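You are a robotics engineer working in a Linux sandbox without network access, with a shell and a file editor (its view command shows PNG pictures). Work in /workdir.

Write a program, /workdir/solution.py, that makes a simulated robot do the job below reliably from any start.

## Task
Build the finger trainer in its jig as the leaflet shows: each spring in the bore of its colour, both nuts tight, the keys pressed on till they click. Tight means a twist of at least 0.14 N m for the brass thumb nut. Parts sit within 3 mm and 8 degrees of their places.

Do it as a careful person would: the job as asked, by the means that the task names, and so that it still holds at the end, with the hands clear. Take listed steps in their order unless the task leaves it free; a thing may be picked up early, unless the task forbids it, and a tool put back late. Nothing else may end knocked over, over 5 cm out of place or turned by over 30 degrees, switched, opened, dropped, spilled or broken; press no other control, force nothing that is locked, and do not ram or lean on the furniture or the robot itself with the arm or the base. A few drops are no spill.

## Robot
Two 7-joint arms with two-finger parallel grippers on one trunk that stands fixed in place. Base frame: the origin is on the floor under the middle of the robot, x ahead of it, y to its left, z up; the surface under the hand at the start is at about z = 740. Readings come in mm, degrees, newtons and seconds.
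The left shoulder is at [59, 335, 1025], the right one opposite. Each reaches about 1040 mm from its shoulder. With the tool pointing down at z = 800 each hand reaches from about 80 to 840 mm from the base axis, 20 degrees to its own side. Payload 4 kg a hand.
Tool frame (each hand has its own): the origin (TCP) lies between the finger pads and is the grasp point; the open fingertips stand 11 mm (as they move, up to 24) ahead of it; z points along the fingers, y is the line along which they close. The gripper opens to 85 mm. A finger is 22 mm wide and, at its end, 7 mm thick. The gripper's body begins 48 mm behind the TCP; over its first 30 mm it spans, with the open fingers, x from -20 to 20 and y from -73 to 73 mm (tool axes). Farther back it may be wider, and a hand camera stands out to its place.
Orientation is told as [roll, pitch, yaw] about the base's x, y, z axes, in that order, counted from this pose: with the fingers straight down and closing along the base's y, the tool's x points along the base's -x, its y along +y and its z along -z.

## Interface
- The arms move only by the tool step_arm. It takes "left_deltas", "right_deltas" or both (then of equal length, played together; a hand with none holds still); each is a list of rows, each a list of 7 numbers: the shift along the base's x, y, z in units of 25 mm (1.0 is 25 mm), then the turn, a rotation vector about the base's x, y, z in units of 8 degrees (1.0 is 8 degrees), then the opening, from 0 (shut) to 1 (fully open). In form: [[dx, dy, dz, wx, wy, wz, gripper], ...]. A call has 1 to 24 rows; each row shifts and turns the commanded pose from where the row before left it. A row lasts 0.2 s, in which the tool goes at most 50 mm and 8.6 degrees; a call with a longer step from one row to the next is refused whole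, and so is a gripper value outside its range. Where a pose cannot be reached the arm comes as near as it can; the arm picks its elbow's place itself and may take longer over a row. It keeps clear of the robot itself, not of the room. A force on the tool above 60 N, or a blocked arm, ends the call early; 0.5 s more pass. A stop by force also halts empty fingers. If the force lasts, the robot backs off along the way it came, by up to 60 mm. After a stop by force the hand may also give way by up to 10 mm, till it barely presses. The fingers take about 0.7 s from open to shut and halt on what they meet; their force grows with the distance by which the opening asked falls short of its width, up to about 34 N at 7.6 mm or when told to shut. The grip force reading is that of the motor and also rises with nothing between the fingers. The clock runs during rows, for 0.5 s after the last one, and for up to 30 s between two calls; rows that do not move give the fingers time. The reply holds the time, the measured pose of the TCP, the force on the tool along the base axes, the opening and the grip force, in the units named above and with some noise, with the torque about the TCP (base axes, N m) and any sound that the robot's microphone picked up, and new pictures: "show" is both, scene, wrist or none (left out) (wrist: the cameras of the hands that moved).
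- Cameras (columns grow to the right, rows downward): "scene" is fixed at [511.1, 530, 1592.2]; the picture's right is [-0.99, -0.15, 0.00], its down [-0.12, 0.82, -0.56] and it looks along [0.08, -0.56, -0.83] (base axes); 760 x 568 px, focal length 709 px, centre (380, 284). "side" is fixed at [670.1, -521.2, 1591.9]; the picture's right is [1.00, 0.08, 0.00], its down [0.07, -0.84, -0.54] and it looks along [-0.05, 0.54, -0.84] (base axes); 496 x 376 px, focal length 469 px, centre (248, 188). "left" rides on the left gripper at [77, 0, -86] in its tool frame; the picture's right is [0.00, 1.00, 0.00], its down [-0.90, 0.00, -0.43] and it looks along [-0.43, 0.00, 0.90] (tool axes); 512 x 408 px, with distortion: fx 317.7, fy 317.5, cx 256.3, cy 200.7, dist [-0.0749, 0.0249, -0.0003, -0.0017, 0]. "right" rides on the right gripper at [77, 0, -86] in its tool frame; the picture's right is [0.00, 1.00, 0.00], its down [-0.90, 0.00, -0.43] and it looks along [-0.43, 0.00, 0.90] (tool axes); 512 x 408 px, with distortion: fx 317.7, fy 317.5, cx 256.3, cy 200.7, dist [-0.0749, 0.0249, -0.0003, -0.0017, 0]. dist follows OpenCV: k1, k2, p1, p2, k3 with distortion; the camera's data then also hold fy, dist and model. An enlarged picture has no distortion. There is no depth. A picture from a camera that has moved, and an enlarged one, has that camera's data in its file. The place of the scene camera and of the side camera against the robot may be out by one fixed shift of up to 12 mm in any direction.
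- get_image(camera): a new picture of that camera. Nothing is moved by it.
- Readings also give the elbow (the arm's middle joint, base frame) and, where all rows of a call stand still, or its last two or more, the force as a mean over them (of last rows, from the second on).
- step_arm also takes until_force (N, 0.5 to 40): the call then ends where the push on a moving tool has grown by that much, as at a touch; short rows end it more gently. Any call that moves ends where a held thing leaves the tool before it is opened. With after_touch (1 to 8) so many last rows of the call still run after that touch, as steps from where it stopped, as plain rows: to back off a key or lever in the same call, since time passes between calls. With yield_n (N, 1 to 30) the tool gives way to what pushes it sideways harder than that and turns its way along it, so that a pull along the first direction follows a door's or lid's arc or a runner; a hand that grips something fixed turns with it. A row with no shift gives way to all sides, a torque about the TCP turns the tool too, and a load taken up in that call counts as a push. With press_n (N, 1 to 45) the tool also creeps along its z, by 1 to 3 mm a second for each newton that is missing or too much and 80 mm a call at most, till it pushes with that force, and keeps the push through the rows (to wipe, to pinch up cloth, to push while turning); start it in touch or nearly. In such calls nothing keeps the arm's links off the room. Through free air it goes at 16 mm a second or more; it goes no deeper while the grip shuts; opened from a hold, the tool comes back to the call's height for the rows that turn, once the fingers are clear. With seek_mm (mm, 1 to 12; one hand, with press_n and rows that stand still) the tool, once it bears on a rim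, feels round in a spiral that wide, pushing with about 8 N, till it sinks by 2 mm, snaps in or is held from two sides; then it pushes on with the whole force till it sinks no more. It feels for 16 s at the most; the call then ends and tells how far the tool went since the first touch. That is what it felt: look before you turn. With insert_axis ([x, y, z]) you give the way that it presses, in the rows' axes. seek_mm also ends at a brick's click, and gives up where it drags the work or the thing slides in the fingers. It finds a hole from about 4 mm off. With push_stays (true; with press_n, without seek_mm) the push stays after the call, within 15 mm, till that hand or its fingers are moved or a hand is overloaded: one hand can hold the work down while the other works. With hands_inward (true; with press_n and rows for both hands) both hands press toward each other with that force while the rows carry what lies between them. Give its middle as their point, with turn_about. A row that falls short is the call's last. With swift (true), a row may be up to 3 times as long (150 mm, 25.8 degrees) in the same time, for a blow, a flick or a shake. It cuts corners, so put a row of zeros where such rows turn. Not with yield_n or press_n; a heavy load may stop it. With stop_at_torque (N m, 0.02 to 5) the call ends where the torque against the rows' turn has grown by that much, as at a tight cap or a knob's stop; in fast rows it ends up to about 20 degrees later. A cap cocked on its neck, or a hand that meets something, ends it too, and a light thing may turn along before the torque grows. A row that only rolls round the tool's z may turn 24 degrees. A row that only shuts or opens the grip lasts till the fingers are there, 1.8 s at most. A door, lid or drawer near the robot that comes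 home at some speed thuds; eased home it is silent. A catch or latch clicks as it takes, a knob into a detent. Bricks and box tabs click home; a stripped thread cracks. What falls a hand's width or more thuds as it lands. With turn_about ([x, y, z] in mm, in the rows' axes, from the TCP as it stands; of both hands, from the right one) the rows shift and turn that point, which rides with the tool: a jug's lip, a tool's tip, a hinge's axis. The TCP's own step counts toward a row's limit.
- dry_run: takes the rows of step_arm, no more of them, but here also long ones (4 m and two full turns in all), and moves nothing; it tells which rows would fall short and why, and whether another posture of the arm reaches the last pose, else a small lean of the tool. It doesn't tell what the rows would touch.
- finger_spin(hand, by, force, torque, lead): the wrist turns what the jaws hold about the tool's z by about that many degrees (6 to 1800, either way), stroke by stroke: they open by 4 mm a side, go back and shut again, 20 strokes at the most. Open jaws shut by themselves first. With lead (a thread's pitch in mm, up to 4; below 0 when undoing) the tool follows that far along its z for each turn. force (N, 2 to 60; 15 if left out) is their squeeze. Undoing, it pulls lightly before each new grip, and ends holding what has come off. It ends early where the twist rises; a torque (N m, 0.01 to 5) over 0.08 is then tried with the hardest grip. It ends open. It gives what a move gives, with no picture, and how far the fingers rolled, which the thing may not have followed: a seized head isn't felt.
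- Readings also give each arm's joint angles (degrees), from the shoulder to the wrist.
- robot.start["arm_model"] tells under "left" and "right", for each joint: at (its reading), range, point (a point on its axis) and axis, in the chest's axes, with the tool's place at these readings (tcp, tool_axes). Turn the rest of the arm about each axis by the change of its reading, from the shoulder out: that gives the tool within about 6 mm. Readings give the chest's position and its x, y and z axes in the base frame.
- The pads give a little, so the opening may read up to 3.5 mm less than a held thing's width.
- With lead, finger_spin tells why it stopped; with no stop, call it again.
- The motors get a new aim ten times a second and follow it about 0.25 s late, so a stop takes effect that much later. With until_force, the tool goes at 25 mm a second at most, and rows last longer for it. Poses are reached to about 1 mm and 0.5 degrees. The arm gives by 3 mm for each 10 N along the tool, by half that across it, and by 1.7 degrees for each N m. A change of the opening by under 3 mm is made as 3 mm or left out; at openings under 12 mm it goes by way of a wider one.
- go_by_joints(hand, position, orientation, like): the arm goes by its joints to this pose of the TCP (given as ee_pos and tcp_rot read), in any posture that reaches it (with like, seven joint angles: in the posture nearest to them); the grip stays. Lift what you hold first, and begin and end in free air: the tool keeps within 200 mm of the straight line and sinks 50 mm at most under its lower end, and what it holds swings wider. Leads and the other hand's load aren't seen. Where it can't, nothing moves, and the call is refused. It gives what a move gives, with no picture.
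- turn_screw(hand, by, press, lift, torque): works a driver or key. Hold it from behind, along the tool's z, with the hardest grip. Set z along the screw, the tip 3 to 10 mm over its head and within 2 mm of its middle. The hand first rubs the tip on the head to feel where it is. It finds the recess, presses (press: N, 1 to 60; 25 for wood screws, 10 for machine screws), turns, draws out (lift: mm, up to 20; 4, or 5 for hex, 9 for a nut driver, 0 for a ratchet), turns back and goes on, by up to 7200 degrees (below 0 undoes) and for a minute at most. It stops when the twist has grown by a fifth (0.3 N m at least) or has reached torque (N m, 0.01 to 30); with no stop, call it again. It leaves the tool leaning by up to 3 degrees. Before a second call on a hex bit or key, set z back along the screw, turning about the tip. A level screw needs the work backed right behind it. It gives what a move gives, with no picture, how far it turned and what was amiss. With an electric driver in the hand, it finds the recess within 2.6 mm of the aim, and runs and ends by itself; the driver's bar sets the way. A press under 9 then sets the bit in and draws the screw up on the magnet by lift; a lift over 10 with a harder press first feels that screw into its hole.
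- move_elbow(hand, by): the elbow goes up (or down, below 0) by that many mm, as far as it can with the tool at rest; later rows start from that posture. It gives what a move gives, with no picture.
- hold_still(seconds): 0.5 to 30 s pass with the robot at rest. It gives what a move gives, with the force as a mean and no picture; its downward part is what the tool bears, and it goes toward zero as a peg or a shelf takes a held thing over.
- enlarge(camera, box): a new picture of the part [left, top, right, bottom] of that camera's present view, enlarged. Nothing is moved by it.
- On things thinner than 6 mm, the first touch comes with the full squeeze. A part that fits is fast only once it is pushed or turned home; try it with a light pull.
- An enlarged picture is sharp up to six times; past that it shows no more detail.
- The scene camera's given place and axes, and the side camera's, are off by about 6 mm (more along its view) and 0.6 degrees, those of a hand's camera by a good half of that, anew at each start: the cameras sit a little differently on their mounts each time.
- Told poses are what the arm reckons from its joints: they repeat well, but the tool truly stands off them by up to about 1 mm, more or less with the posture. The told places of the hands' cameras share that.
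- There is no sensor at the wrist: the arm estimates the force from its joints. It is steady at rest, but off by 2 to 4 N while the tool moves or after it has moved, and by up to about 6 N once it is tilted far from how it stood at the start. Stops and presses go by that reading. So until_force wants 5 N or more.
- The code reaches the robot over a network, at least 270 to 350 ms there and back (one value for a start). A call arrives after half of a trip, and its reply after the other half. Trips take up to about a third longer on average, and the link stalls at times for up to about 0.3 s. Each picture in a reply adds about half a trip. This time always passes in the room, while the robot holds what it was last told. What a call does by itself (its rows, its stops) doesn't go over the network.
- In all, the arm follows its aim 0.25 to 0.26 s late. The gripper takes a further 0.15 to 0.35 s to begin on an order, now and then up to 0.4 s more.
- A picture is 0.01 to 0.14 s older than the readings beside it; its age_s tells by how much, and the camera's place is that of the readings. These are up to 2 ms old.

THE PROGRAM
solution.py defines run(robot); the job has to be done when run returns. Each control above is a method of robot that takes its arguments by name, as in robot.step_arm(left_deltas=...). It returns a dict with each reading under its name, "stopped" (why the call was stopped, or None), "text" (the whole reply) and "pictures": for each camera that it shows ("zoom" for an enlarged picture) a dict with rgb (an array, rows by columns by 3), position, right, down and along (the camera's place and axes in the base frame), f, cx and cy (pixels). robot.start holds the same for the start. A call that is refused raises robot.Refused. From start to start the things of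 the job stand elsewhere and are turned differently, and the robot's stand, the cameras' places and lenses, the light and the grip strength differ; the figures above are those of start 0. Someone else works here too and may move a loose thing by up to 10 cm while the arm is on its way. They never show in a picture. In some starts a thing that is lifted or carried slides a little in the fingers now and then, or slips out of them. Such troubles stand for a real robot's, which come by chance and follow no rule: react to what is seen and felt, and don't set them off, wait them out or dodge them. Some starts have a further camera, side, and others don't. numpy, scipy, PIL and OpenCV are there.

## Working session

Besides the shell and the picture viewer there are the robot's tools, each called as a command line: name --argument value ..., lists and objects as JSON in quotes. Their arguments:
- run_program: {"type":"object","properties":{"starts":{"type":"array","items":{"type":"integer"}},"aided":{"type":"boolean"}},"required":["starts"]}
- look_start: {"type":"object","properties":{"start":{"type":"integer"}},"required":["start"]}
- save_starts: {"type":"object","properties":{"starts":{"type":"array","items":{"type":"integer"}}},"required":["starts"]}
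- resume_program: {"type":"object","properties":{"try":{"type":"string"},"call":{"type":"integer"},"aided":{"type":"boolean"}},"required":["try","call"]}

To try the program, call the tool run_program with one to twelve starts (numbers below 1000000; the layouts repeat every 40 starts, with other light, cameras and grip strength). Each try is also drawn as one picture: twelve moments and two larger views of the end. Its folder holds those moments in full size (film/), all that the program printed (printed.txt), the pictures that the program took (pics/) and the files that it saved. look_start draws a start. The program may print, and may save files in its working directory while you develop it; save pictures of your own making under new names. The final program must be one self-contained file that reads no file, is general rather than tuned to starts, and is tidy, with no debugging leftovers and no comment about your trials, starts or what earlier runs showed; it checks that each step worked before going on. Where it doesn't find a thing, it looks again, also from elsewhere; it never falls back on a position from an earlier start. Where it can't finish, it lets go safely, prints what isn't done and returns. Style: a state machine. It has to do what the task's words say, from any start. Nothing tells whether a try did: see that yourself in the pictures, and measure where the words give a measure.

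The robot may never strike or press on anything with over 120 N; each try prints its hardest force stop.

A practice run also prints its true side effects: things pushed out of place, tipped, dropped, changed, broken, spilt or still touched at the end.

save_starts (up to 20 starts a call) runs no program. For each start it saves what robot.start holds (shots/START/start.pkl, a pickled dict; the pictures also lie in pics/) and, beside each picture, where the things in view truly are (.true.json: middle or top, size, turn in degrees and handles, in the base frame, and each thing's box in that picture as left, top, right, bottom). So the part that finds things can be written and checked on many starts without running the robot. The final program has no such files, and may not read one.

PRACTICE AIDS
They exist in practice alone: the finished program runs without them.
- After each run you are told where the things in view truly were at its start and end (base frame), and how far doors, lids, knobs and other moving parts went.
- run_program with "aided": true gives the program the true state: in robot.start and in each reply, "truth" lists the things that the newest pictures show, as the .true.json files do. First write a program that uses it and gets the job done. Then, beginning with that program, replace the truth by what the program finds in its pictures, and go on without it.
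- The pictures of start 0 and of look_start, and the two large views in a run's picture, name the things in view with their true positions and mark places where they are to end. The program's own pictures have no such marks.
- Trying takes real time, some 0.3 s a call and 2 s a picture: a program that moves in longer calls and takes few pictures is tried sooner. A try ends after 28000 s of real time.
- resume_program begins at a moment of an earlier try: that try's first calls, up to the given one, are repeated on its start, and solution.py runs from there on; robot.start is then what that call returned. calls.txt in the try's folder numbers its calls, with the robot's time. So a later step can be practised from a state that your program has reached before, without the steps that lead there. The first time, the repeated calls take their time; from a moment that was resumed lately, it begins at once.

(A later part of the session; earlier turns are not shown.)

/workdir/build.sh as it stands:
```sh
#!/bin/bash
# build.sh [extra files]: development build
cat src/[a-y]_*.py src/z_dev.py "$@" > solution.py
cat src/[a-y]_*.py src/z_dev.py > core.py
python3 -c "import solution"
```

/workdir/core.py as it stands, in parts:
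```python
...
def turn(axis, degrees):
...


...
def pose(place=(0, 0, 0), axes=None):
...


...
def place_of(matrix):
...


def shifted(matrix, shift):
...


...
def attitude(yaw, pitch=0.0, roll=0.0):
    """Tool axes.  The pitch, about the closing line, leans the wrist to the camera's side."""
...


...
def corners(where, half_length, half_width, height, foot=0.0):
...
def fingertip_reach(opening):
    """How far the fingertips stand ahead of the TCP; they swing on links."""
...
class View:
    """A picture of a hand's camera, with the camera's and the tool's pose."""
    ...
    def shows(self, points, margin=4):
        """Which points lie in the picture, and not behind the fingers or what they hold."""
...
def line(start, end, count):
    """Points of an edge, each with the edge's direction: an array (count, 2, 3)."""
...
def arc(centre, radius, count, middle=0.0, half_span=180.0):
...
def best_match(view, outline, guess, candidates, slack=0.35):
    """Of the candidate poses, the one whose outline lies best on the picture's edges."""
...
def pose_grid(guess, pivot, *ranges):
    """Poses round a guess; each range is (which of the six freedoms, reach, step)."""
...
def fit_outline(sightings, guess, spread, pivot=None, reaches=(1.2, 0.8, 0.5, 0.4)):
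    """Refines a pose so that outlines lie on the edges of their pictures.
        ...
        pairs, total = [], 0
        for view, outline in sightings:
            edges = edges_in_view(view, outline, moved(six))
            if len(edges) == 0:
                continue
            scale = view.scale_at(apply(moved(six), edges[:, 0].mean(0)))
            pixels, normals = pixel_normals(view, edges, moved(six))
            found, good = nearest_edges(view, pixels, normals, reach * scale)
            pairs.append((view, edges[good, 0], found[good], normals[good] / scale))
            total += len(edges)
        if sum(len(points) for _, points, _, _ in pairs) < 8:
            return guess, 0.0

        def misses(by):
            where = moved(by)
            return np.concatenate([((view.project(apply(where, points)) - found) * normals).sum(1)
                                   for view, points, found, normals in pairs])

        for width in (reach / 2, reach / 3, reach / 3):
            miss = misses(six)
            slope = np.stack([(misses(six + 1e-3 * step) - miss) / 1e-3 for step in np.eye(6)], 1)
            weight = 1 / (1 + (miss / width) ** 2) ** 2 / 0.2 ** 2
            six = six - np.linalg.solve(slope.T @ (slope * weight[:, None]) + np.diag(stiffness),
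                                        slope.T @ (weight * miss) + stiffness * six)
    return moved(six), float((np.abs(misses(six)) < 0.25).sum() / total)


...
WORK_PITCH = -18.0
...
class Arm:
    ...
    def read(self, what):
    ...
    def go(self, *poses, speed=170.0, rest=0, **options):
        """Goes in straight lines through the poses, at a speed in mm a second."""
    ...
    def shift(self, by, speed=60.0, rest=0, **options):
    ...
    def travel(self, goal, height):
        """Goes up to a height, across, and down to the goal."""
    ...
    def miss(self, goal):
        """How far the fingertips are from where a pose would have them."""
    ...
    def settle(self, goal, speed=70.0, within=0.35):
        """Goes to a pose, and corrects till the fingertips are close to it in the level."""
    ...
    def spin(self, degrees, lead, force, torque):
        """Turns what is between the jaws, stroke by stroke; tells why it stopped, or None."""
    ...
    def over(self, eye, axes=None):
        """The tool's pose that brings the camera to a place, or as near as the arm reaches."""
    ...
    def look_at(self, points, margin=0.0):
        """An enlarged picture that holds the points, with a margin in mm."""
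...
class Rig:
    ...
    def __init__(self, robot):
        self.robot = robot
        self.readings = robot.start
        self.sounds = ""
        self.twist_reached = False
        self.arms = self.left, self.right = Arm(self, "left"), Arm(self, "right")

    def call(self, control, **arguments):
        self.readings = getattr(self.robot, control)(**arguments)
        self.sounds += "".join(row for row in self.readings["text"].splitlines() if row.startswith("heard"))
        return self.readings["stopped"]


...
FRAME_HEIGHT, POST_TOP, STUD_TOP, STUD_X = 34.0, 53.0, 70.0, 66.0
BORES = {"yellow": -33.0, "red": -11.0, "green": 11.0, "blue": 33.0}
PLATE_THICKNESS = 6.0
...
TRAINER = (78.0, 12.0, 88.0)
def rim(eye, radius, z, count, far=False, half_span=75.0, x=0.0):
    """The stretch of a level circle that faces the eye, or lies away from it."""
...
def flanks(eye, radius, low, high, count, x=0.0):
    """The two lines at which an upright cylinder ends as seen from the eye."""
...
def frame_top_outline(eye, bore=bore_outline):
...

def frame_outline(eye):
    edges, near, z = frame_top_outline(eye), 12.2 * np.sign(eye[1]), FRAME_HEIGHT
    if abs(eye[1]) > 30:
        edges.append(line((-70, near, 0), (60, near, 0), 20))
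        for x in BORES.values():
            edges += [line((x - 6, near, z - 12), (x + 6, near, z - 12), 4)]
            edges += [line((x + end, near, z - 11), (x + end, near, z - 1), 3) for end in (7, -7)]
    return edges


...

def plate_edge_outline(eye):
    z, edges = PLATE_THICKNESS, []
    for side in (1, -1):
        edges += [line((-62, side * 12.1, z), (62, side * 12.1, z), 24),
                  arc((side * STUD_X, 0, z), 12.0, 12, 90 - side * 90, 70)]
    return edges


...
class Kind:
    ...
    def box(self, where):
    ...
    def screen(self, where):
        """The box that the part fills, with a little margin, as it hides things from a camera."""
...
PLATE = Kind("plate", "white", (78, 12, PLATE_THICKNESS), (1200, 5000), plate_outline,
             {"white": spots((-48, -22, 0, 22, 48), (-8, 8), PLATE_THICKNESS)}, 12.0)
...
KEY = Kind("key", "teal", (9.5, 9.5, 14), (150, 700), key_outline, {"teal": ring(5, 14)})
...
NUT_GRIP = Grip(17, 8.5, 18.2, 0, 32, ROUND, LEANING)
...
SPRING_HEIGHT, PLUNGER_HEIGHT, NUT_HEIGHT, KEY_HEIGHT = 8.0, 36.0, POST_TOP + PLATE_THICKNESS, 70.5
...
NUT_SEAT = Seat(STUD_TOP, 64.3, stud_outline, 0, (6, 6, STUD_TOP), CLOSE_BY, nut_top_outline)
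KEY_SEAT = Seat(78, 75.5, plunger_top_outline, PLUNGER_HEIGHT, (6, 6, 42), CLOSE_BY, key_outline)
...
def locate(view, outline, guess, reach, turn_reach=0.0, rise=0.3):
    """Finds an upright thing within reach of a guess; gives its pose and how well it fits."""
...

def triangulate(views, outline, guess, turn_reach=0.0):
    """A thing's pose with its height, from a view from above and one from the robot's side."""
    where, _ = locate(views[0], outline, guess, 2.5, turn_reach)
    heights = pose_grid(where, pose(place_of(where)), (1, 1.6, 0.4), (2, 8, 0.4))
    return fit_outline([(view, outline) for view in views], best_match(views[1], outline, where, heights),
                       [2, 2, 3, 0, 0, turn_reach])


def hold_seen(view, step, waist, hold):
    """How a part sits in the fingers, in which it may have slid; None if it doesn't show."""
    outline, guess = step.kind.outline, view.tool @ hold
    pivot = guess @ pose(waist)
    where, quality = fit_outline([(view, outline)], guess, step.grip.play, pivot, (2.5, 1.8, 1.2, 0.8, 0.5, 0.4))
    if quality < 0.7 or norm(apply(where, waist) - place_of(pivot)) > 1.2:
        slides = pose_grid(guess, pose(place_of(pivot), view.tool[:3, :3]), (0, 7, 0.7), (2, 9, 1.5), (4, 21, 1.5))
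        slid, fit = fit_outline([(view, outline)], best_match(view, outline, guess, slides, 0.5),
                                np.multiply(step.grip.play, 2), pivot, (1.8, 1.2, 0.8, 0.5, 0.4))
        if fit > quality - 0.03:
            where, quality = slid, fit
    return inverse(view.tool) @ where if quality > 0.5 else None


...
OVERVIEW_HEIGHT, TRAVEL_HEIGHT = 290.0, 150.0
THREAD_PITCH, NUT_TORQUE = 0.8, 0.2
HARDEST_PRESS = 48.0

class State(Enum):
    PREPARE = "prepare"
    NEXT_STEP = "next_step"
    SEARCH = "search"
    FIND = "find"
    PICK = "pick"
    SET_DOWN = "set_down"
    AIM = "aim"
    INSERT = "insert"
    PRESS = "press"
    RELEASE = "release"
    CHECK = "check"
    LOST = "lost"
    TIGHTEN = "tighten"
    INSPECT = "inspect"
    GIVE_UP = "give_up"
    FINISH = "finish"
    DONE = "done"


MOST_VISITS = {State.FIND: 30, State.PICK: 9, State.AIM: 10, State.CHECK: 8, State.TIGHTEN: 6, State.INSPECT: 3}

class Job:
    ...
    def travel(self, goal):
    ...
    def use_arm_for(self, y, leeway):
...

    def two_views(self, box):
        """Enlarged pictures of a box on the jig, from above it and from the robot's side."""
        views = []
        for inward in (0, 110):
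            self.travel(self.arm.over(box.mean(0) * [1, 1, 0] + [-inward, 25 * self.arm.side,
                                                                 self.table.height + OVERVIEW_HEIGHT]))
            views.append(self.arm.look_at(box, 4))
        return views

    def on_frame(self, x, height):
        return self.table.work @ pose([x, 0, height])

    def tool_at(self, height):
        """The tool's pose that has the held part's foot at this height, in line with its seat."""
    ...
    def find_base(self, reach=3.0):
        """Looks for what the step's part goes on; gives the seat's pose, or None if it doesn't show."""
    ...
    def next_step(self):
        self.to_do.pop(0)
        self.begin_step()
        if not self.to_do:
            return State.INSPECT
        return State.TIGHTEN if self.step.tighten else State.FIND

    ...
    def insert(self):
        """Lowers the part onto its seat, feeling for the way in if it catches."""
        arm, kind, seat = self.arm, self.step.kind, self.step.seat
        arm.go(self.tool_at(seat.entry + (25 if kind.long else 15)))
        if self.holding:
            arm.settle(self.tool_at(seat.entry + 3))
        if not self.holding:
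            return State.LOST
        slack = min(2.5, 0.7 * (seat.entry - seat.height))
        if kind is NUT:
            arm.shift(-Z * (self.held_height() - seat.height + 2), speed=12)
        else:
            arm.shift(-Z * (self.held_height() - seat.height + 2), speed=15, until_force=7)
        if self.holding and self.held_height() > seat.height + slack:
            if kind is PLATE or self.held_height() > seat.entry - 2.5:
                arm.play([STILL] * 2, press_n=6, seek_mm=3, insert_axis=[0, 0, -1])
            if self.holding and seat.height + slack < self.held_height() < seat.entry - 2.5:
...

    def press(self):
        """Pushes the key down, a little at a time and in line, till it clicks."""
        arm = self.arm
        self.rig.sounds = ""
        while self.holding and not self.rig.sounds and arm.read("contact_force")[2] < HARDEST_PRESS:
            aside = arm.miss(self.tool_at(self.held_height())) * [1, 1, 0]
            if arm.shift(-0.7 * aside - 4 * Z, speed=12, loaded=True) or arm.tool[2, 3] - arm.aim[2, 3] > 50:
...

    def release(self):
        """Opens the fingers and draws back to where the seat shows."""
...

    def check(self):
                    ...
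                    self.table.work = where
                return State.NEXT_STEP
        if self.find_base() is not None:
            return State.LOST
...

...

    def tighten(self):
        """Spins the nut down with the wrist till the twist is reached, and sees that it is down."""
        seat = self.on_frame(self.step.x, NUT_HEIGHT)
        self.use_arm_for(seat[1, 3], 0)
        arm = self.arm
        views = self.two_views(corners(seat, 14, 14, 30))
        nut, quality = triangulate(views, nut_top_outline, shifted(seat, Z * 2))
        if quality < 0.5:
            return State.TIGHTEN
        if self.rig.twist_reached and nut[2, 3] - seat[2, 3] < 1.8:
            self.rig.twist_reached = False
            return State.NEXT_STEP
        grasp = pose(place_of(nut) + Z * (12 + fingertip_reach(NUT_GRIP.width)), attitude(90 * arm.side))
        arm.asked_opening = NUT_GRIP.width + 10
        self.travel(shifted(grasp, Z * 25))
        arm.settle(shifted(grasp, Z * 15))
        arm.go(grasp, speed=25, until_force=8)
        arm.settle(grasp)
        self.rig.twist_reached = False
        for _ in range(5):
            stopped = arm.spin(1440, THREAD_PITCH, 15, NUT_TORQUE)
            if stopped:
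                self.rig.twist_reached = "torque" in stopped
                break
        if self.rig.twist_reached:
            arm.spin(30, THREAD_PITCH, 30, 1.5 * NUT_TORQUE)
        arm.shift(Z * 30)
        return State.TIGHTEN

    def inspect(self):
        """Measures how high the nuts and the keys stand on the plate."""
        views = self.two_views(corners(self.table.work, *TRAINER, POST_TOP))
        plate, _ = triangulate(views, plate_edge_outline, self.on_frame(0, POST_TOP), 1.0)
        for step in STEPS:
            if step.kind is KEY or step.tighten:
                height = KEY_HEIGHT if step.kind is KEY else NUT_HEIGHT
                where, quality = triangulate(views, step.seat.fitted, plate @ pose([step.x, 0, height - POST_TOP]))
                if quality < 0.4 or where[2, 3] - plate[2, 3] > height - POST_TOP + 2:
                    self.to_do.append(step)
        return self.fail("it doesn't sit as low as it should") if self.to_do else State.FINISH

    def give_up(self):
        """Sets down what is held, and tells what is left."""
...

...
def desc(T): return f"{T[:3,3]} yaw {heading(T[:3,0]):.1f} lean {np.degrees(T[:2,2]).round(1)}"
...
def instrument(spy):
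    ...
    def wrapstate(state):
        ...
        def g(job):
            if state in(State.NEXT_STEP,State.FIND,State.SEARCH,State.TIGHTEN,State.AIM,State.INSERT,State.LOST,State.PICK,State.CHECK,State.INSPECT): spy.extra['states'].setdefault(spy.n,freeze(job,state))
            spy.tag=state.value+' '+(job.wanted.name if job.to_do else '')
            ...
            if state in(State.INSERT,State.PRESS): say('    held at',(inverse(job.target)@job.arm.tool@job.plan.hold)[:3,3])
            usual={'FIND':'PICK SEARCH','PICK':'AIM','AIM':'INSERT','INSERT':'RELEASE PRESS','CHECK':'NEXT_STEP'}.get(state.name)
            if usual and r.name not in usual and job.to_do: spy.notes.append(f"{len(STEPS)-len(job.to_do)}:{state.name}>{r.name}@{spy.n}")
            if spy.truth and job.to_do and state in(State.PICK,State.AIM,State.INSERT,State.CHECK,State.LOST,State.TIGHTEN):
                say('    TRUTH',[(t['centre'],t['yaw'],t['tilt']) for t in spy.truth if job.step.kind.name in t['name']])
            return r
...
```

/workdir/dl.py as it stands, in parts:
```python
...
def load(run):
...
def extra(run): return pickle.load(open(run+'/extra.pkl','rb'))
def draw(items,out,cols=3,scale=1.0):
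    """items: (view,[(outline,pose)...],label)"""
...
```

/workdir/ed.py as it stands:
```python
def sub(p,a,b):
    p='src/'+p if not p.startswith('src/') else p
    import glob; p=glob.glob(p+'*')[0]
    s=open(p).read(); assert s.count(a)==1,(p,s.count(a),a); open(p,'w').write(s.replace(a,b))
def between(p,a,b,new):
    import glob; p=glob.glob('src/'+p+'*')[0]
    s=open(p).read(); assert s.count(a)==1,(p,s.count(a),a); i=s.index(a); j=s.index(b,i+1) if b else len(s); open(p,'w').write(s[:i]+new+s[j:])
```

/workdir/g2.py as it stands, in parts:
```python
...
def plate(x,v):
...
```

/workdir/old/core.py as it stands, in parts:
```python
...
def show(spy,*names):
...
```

View /workdir/view/a.png

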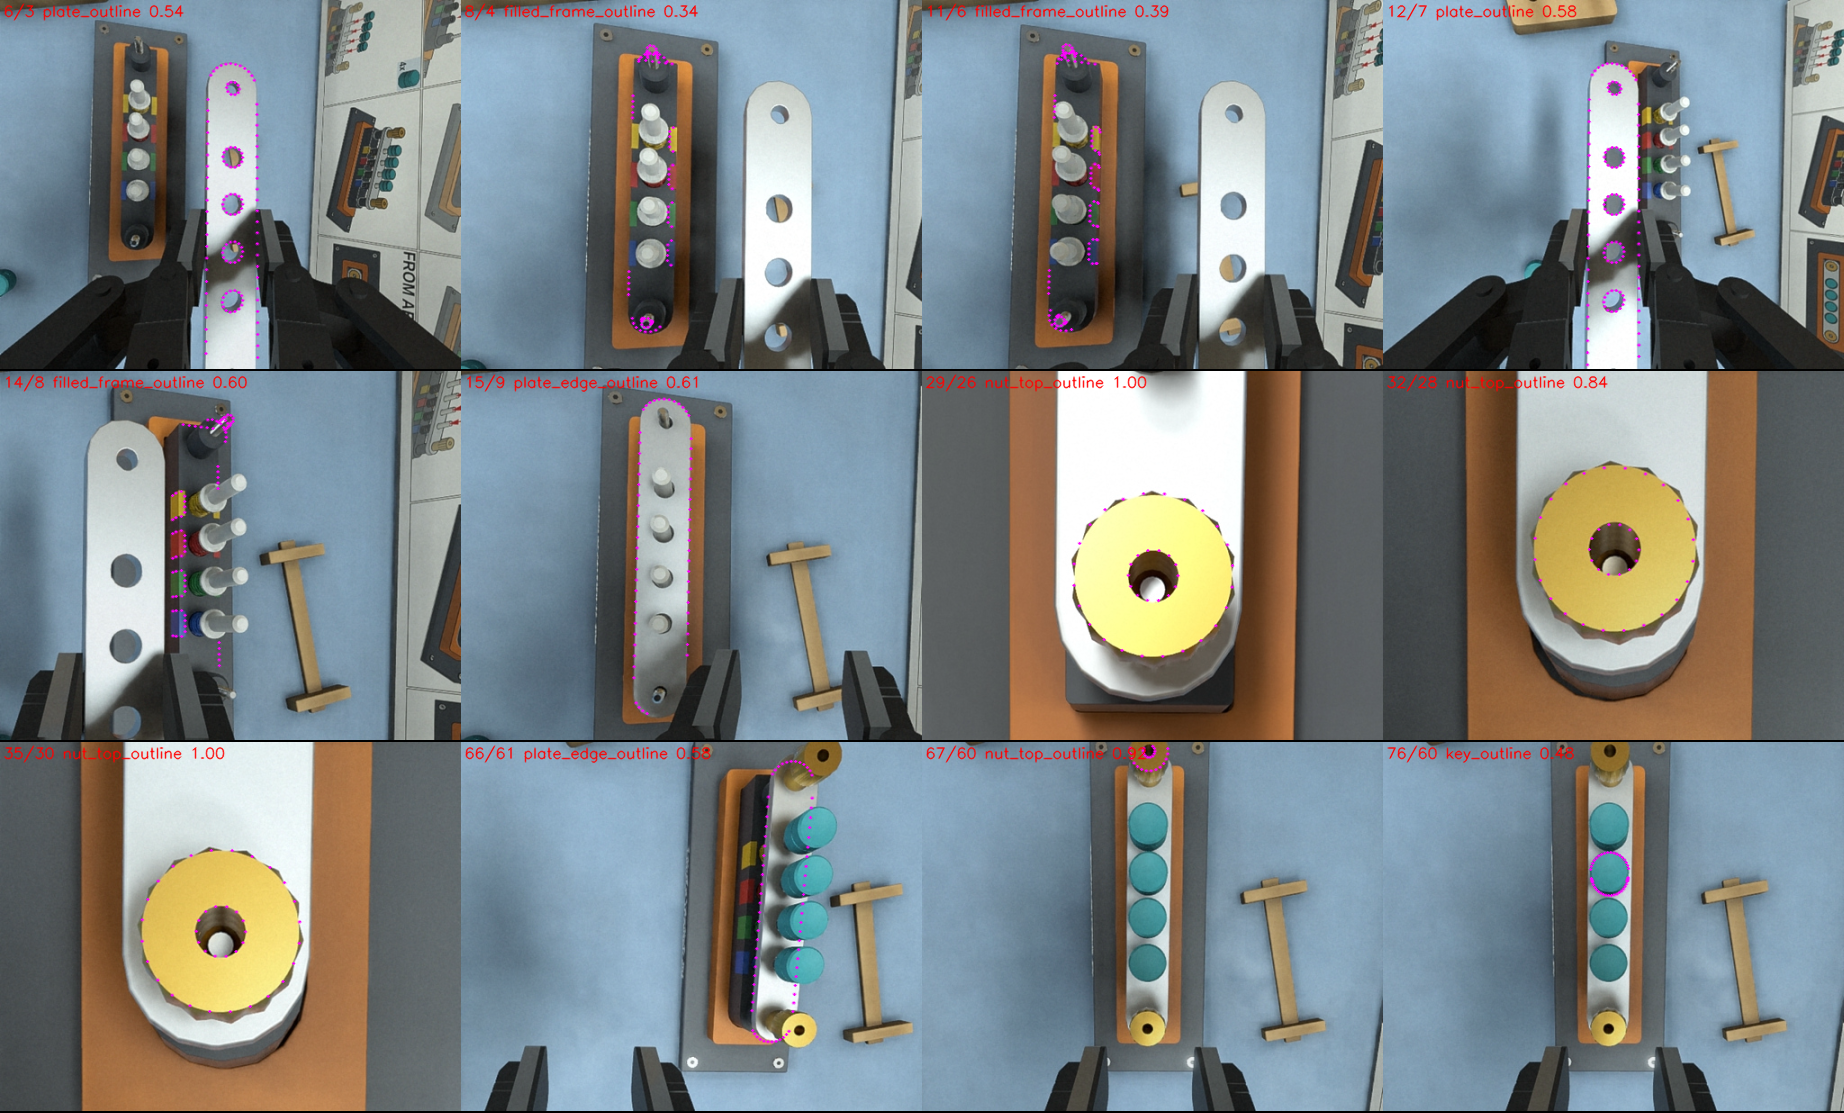

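```bash
cd /workdir && grep -A3 finger_spin runs/016_start0/trace.txt | grep -E "finger_spin|TRUTH" | sed -E 's/-> .* w[0-9.]+//' | cut -c1-260; grep -B3 -A6 "TIGHTEN" runs/016_start0/trace.txt | grep TRUTH; grep -n seek_mm runs/01[56]*/trace.txt | cut -c1-420; grep -c . runs/015_start0/trace.txt; grep "held at" runs/015_start[01]/trace.txt
```

```text
  #272 466.7 l finger_spin  {'by': 1440, 'lead': 0.8, 'force': 15, 'torque': 0.2}   fingers rolled: 820.0 | strokes: 6
  #273 537.9 l finger_spin  {'by': 1440, 'lead': 0.8, 'force': 15, 'torque': 0.2}   fingers rolled: 900.0 | strokes: 6
  #274 589.4 l finger_spin  {'by': 1440, 'lead': 0.8, 'force': 15, 'torque': 0.2}  the twist at the wrist rose to the torque asked for fingers rolled: 439.0 | strokes: 5
  #275 601.8 l finger_spin  {'by': 30, 'lead': 0.8, 'force': 30, 'torque': 0.30000000000000004}  the twist at the wrist rose to the torque asked for fingers rolled: 1.0 | strokes: 2
    TRUTH [([701.0, 66.0, 821.0], -88.0, 0), ([701.0, -66.0, 826.0], -112.0, 0)]
  #295 692.2 r finger_spin  {'by': 1440, 'lead': 0.8, 'force': 15, 'torque': 0.2}   fingers rolled: 950.0 | strokes: 6
  #296 764.0 r finger_spin  {'by': 1440, 'lead': 0.8, 'force': 15, 'torque': 0.2}   fingers rolled: 900.0 | strokes: 6
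  #297 803.1 r finger_spin  {'by': 1440, 'lead': 0.8, 'force': 15, 'torque': 0.2}  the twist at the wrist rose to the torque asked for fingers rolled: 310.0 | strokes: 4
  #298 815.8 r finger_spin  {'by': 30, 'lead': 0.8, 'force': 30, 'torque': 0.30000000000000004}  the twist at the wrist rose to the torque asked for fingers rolled: 1.0 | strokes: 2
    TRUTH [([699.0, 65.0, 821.0], -88.0, 0), ([700.0, -67.0, 821.0], -133.0, 0)]
  #312 848.2 r finger_spin  {'by': 1440, 'lead': 0.8, 'force': 15, 'torque': 0.2}  the twist at the wrist rose to the torque asked for fingers rolled: 21.0 | strokes: 2
  #313 860.3 r finger_spin  {'by': 30, 'lead': 0.8, 'force': 30, 'torque': 0.30000000000000004}  the twist at the wrist rose to the torque asked for fingers rolled: 1.0 | strokes: 2
    TRUTH [([701.0, 65.0, 821.0], -89.0, 0), ([699.0, -67.0, 821.0], -135.0, 0)]
  #329 892.8 r finger_spin  {'by': 1440, 'lead': 0.8, 'force': 15, 'torque': 0.2}  the twist at the wrist rose to the torque asked for fingers rolled: 22.0 | strokes: 2
  #330 905.3 r finger_spin  {'by': 30, 'lead': 0.8, 'force': 30, 'torque': 0.30000000000000004}  the twist at the wrist rose to the torque asked for fingers rolled: 2.0 | strokes: 2
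    TRUTH [([701.0, 66.0, 821.0], -89.0, 0), ([699.0, -66.0, 821.0], -136.0, 0)]
    TRUTH [([700.0, 66.0, 826.0], -67.0, 0), ([700.0, -66.0, 826.0], -112.0, 0)]
    TRUTH [([701.0, 66.0, 821.0], -88.0, 0), ([701.0, -66.0, 826.0], -112.0, 0)]
    TRUTH [([701.0, 66.0, 821.0], -88.0, 0), ([701.0, -66.0, 826.0], -112.0, 0)]
    TRUTH [([699.0, 65.0, 821.0], -88.0, 0), ([700.0, -67.0, 821.0], -133.0, 0)]
    TRUTH [([701.0, 65.0, 821.0], -89.0, 0), ([699.0, -67.0, 821.0], -135.0, 0)]
    TRUTH [([701.0, 66.0, 821.0], -89.0, 0), ([699.0, -66.0, 821.0], -136.0, 0)]
    TRUTH [([701.0, 66.0, 821.0], -89.0, 0), ([699.0, -66.0, 821.0], -136.0, 0)]
runs/015_start0/trace.txt:80:  #57 89.6 l  2x [0. 0. 0.] {'press_n': 6, 'seek_mm': 3} -> [698.2, -26.3, 810.5] [-1.1, 18.5, 89.3] F[0.1, -2.1, 0.5] w12.7 stopped in row 2 (left hand): it sank and bears again, or is held from two sides the left tool went since the first touch: [-2.8, 1.6, 0.2]
runs/015_start0/trace.txt:145:  #96 150.4 l  2x [0. 0. 0.] {'press_n': 6, 'seek_mm': 3} -> [701.3, 16.7, 811.4] [-0.1, 17.9, 89.8] F[-0.7, -3.0, 3.3] w12.7 stopped in row 2 (left hand): it sank and bears again, or is held from two sides the left tool went since the first touch: [-0.5, 1.0, -25.5]
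runs/015_start0/trace.txt:179:  #117 182.0 l  2x [0. 0. 0.] {'press_n': 6, 'seek_mm': 3} -> [701.0, 39.2, 810.9] [-0.5, 17.5, 89.8] F[-0.4, -1.9, 2.7] w12.7 stopped in row 2 (left hand): it sank and bears again, or is held from two sides the left tool went since the first touch: [-0.9, 0.7, -25.4]
runs/016_start0/trace.txt:270:  #373 974.4 r  2x [0. 0. 0.] {'press_n': 6, 'seek_mm': 3} -> [702.1, 5.7, 850.7] [-0.3, 16.5, -90.5] F[-1.4, 0.3, 1.4] w18.8 stopped in row 2 (right hand): it sank and bears again, or is held from two sides the right tool went since the first touch: [1.8, 0.2, -4.4] | heard: snap
405
runs/015_start0/trace.txt:    held at [0.3  0.16 1.03]
runs/015_start0/trace.txt:    held at [-0.12 -0.41  9.11]
runs/015_start0/trace.txt:    held at [0.3  0.04 9.11]
runs/015_start0/trace.txt:    held at [-0.18 -0.28  9.16]
runs/015_start0/trace.txt:    held at [-0.83 -0.47  8.87]
runs/015_start0/trace.txt:    held at [-0.37  0.69 36.68]
runs/015_start0/trace.txt:    held at [-0.69  0.21 36.09]
runs/015_start0/trace.txt:    held at [ 0.29  0.11 35.83]
runs/015_start0/trace.txt:    held at [ 0.02 -0.17 36.34]
runs/015_start1/trace.txt:    held at [ 1.06  0.19 -0.09]
runs/015_start1/trace.txt:    held at [ 0.15 -0.27  8.58]
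runs/015_start1/trace.txt:    held at [-0.27  0.08  8.61]
runs/015_start1/trace.txt:    held at [ 0.69 -0.1   8.53]
runs/015_start1/trace.txt:    held at [ 0.25 -0.45  8.48]
runs/015_start1/trace.txt:    held at [ 0.32  0.58 35.76]
runs/015_start1/trace.txt:    held at [-0.4   0.22 35.97]
runs/015_start1/trace.txt:    held at [ 0.18  0.22 36.19]
runs/015_start1/trace.txt:    held at [ 0.2   0.45 35.99]
```

```bash
cd /workdir && python3 - <<'E'
from ed import *
# quality that knows the picture's scale
sub('b_','''            pairs.append((view, edges[good, 0], found[good], normals[good] / scale))
''','''            pairs.append((view, edges[good, 0], found[good], normals[good] / scale))
            close = max(0.25, 0.9 / scale)
''')
sub('b_','(np.abs(misses(six)) < 0.25).sum()','(np.abs(misses(six)) < close).sum()')
between('d_','def frame_outline','def plate_edge_outline','''def side_label_outline(eye):
    """The coloured patches on the frame's side, where that side shows."""
    near, z, edges = 12.2 * np.sign(eye[1]), FRAME_HEIGHT, []
    for x in BORES.values():
        edges += [line((x - 6, near, z - 12), (x + 6, near, z - 12), 4)]
        edges += [line((x + end, near, z - 11), (x + end, near, z - 1), 3) for end in (7, -7)]
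    return edges if abs(eye[1]) > 45 else []


def frame_outline(eye):
    near = 12.2 * np.sign(eye[1])
    foot = [line((-70, near, 0), (60, near, 0), 20)] if abs(eye[1]) > 30 else []
    return frame_top_outline(eye) + side_label_outline(eye) + foot


def filled_frame_outline(eye):
    """The frame with springs and plungers in it, which hide the bores and the far strips."""
    sides = (1, -1) if abs(eye[1]) < 25 else (np.sign(eye[1]),)
    edges = side_label_outline(eye)
    for x in BORES.values():
        edges += [line((x + end, side * 9, FRAME_HEIGHT), (x + end, side * 12, FRAME_HEIGHT), 2)
                  for side in sides for end in (7, -7)]
        edges.append(rim(eye, 4.0, 76.5, 6, far=True, half_span=90, x=x))
    for x in (STUD_X, -STUD_X):
        edges += [arc((x, 0, STUD_TOP - 0.5), 2.2, 10), *flanks(eye, 2.45, POST_TOP + 3, STUD_TOP - 2, 4, x)]
    return edges


def built_outline(eye):
    """The frame with the plate on it, from one side."""
    near, top = 12.1 * np.sign(eye[1]), POST_TOP + PLATE_THICKNESS
    return [*side_label_outline(eye), line((-62, near, POST_TOP), (62, near, POST_TOP), 30),
            *(line((side * 46, -near, top), (side * 55, -near, top), 5) for side in (1, -1))]


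''')
between('e_','def triangulate','def hold_seen','''def rise_seen(view, outline, guess):
    """How far over a pose a thing stands, by a view from the side; None if it doesn't show."""
    found = best_match(view, outline, guess, pose_grid(guess, guess, (0, 1.6, 0.4), (2, 8, 0.4)))
    where, quality = fit_outline([(view, outline)], found, [1, 0.1, 3, 0, 0, 0])
    return where[2, 3] - guess[2, 3] if quality > 0.5 else None


''')
sub('c_','''        self.twist_reached = False
''','')
sub('g_','''THREAD_PITCH, NUT_TORQUE = 0.8, 0.2
HARDEST_PRESS = 48.0''','''THREAD_PITCH, NUT_TORQUE, PROOF_TORQUE = 0.8, 0.19, 0.26
PINCHED_PRESS, HARDEST_PRESS = 20.0, 46.0''')
sub('g_','''    INSPECT = "inspect"
''','''    PUSH = "push"
    MEASURE = "measure"
''')
sub('g_','State.TIGHTEN: 6, State.INSPECT: 3}','State.TIGHTEN: 4, State.PUSH: 3,\n               State.MEASURE: 5}')
between('g_','    def two_views','    def on_frame','''    def find_from_above(self, guess):
        """Where the step's part stands on the trainer; None if it doesn't show."""
        self.use_arm_for(guess[1, 3], 40)
        self.travel(self.arm.over(place_of(guess) + Z * 220))
        where, quality = locate(self.arm.look_at(self.step.kind.box(guess), 6), self.step.seat.fitted, guess, 3)
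        return where if quality > 0.5 else None

    def come_down_on(self, part, height, opening):
        """Brings the upright fingers down till their tips are at a height over a part's foot."""
        arm = self.arm
        goal = pose(place_of(part) + Z * (height + fingertip_reach(opening)), attitude(90 * arm.side))
        arm.asked_opening = opening
        self.travel(shifted(goal, Z * 25))
        arm.settle(shifted(goal, Z * 15))
        return arm.go(goal, speed=25, until_force=8) or arm.settle(goal)

    def press_home(self, hardest):
        """Pushes down, a little at a time and in line, till it clicks; then takes the load off."""
        arm, start = self.arm, self.arm.tool
        while not self.rig.clicked and arm.read("contact_force")[2] < hardest and arm.miss(start)[2] > -9:
            if arm.shift(-0.7 * arm.miss(start) * [1, 1, 0] - 4 * Z, speed=12, loaded=True):
                break
            if self.rig.clicked:
                arm.shift(-2 * Z, speed=12, loaded=True)
        arm.go(shifted(start, Z * arm.miss(start)[2]), speed=30)

''')
sub('g_','''        if not self.to_do:
            return State.INSPECT
''','''        if not self.to_do:
            return State.FINISH
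''')
sub('g_','''        arm.go(self.tool_at(seat.entry + (25 if kind.long else 15)))
''','''        self.rig.clicked = False
        arm.go(self.tool_at(seat.entry + (25 if kind.long else 15)))
''')
between('g_','    def press(self):','    def release(self):','''    def press(self):
        """Presses the key on while it is still in the fingers."""
        self.press_home(PINCHED_PRESS)
        return State.RELEASE

''')
sub('g_','''                return State.NEXT_STEP
        if self.find_base()''','''                return State.MEASURE if step.kind is KEY else State.NEXT_STEP
        if self.find_base()''')
between('g_','    def tighten(self):','    def give_up(self):','''    def tighten(self):
        """Spins the nut down with the wrist till the twist is reached."""
        self.use_arm_for(self.on_frame(self.step.x, 0)[1, 3], 0)
        nut = self.find_from_above(self.on_frame(self.step.x, (NUT_HEIGHT + NUT_SEAT.height) / 2))
        if nut is None:
            return State.TIGHTEN
        arm = self.arm
        stopped = self.come_down_on(nut, 14, NUT_GRIP.width + 10)
        for _ in range(5):
            stopped = stopped or arm.spin(1440, THREAD_PITCH, 15, NUT_TORQUE)
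        tight = "rose to the torque" in (stopped or "")
        if tight:
            arm.spin(30, THREAD_PITCH, 30, PROOF_TORQUE)
        arm.shift(Z * 30)
        return State.MEASURE if tight else State.TIGHTEN

    def push(self):
        """Presses a key that isn't home from above, with the shut fingers."""
        key = self.find_from_above(self.on_frame(self.step.x, KEY_SEAT.height))
        if key is not None:
            self.rig.clicked = False
            self.come_down_on(key, KEY.size[2] + 1, 0)
            self.press_home(HARDEST_PRESS)
            self.arm.shift(Z * 30)
        return State.MEASURE

    def measure(self):
        """Sees from the side whether the nut or the key is right down, against the plate."""
        arm, step = self.arm, self.step
        height, slack = (KEY_HEIGHT, 2.5) if step.kind is KEY else (NUT_HEIGHT, 1.6)
        lean = 40 - 5 * self.visits[State.MEASURE]
        eye = place_of(self.on_frame(0, POST_TOP)) + turn(Y, -lean) @ Z * 260 + Y * 15 * arm.side
        self.travel(arm.over(eye, turn(Y, 15 - lean) @ attitude(90 * arm.side, WORK_PITCH)))
        frame, quality = locate(arm.look_at(corners(self.table.work, *TRAINER, 20), 2), built_outline,
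                                self.table.work, 3, 1.5)
        guess = frame @ pose([step.x, 0, height])
        rise = rise_seen(arm.look_at(step.kind.box(guess), 12), step.seat.fitted, guess)
        if quality < 0.5 or rise is None:
            return State.MEASURE
        if rise < slack:
            return State.NEXT_STEP
        return State.PUSH if step.kind is KEY else State.TIGHTEN

''')
sub('c_','''        self.sounds = ""
''','''        self.clicked = False
''')
sub('c_','''        self.sounds += "".join(row for row in self.readings["text"].splitlines() if row.startswith("heard"))
''','''        sounds = [row for row in self.readings["text"].splitlines() if row.startswith("heard")]
        self.clicked |= any("snap" in sound or "click" in sound for sound in sounds)
''')
sub('z_','State.CHECK,State.INSPECT)','State.CHECK,State.MEASURE,State.PUSH)')
sub('z_',"""'CHECK':'NEXT_STEP'}""","""'CHECK':'NEXT_STEP MEASURE','MEASURE':'NEXT_STEP','TIGHTEN':'MEASURE'}""")
sub('z_','State.LOST,State.TIGHTEN):\n                say','State.LOST,State.TIGHTEN,State.MEASURE):\n                say')
sub('z_',"if usual and r.name not in usual and job.to_do:","if usual and r.name not in usual and job.to_do and spy.n>20:")
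E
./build.sh; cat > t8.py <<'E'
import sys,glob,core,dl,numpy as np
from core import *
items=[]
r='016_start0'; L=dl.load('runs/'+r); E=dl.extra('runs/'+r)
def V(i): p=L[i]; return View(p,p['mount'],p['opening'],p['mat'])
W=pose([700.5,0.3,749.7],turn(Z,-90.1))
for k in (6,9,12):
    i,o,T,q=E['fits'][k]; v=V(i); w,q2=fit_outline([(v,plate_outline)],T,[1,1,1,0,3,1]); print(k,desc(w),q,q2)
    v=V(i+1); v.screens.append(PLATE.screen(T)); w,q2=locate(v,filled_frame_outline,W,3,1.5); print('  base',desc(w),q2); items.append((v,[(filled_frame_outline,w)],k))
v=V(61); w,q=locate(v,built_outline,W,3,1.5); print('built',desc(w),q); items.append((v,[(built_outline,w)],k))
for x in (-66,66): print(rise_seen(v,nut_top_outline,w@pose([x,0,NUT_HEIGHT])))
for x in BORES.values(): print(rise_seen(v,key_outline,w@pose([x,0,KEY_HEIGHT])))
dl.draw(items,'view/a.png',2,1.6)
E
python3 t8.py
```

```text
6 [748.43 -50.21 877.33] yaw -90.1 lean [-0.2  0.8] 0.5396825396825397 0.6825396825396826
  base [701.45   0.18 749.88] yaw -89.9 lean [ 0. -0.] 0.6739130434782609
9 [767.97 -50.17 877.33] yaw -89.9 lean [-0.1 -0.7] 0.5396825396825397 0.746031746031746
  base [701.41   0.23 749.95] yaw -89.8 lean [-0. -0.] 0.7105263157894737
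12 [632.55 -50.81 878.15] yaw -90.1 lean [0.1 0. ] 0.5793650793650794 0.7857142857142857
  base [702.19   0.03 749.98] yaw -90.0 lean [ 0. -0.] 0.7857142857142857
built [701.39   0.68 749.77] yaw -90.6 lean [ 0. -0.] 0.8625
-0.7917598108721222
0.731154501059109
-0.05233458305917793
-0.4619674213183771
-0.6598331417599184
0.7121852942295845
```

View /workdir/view/a.png

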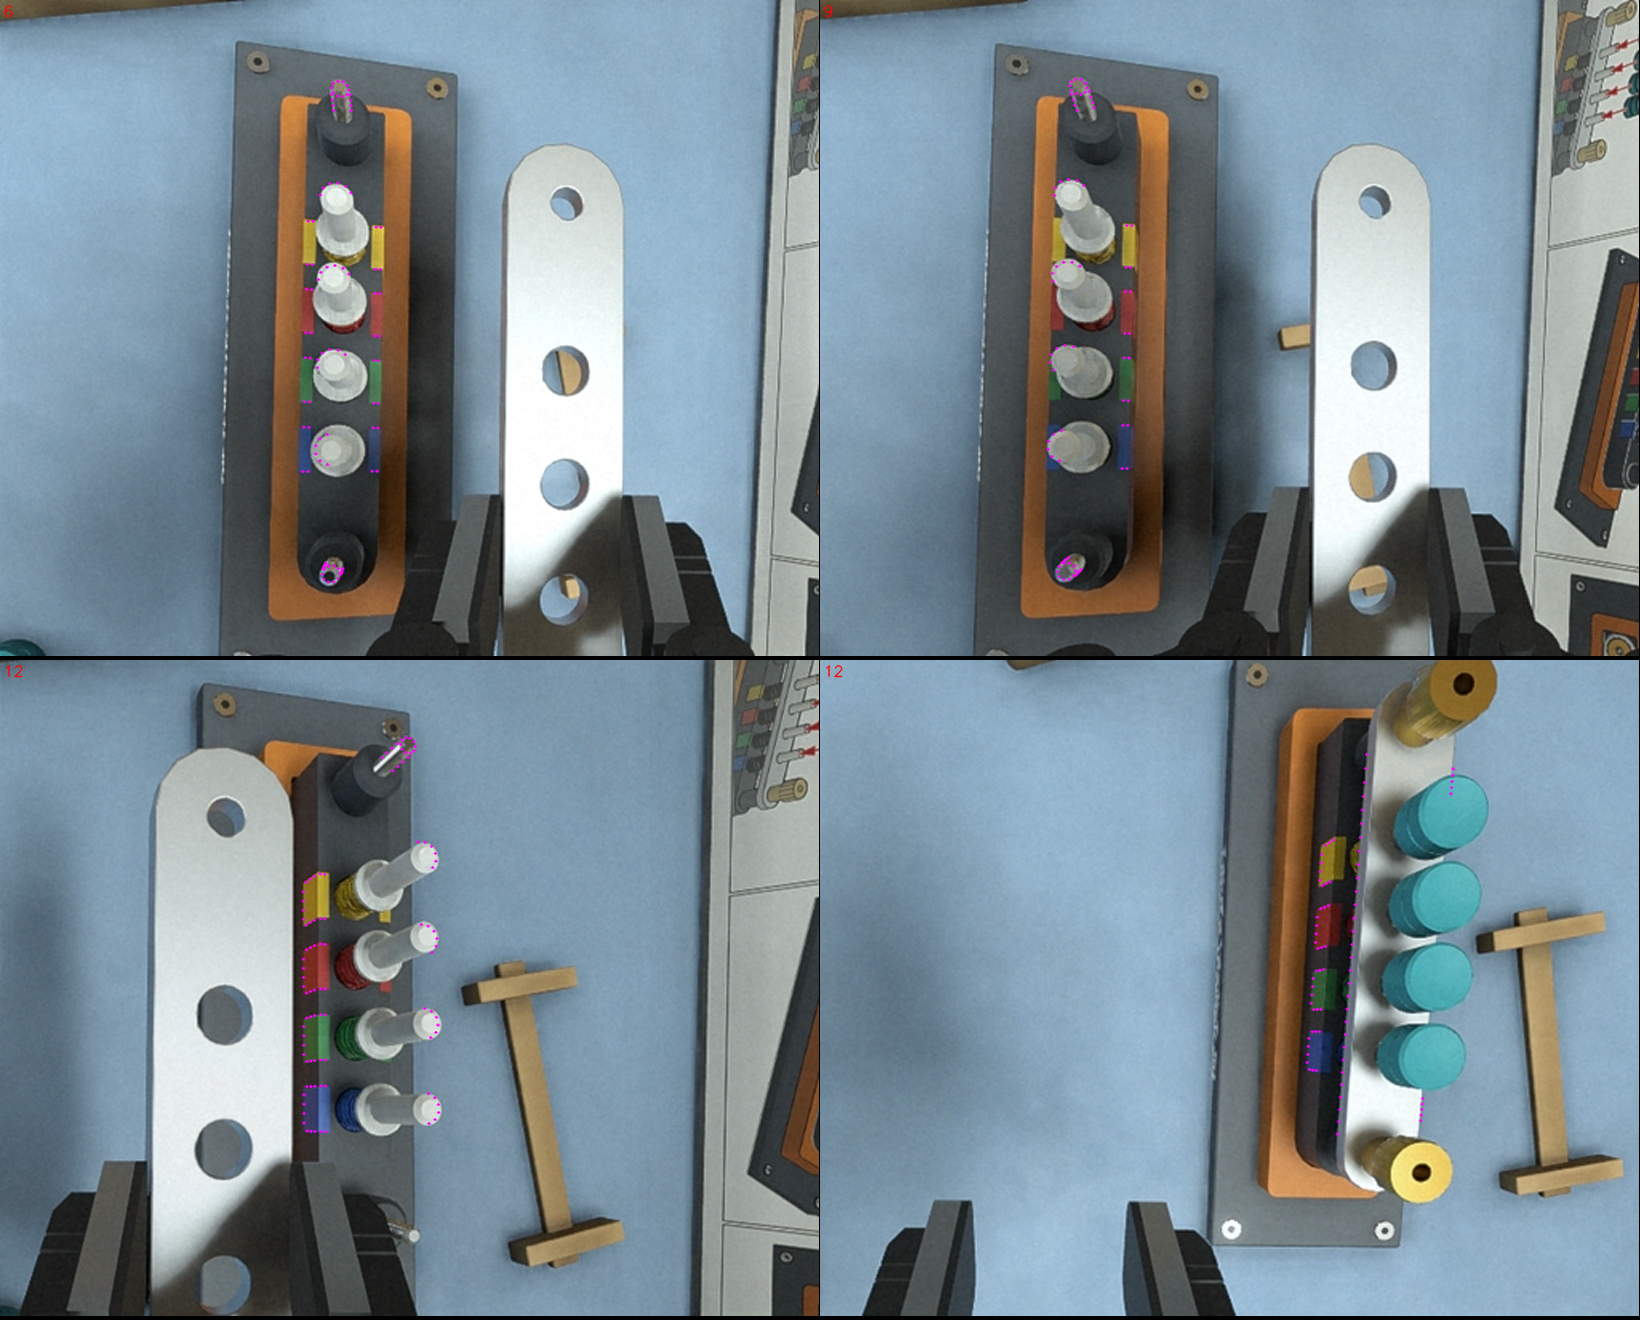

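```bash
cd /workdir && sed -i 's/else (NUT_HEIGHT, 1.6)/else (NUT_HEIGHT, 2.2)/' src/g_job.py && ./build.sh
```

```text
(no output)
```

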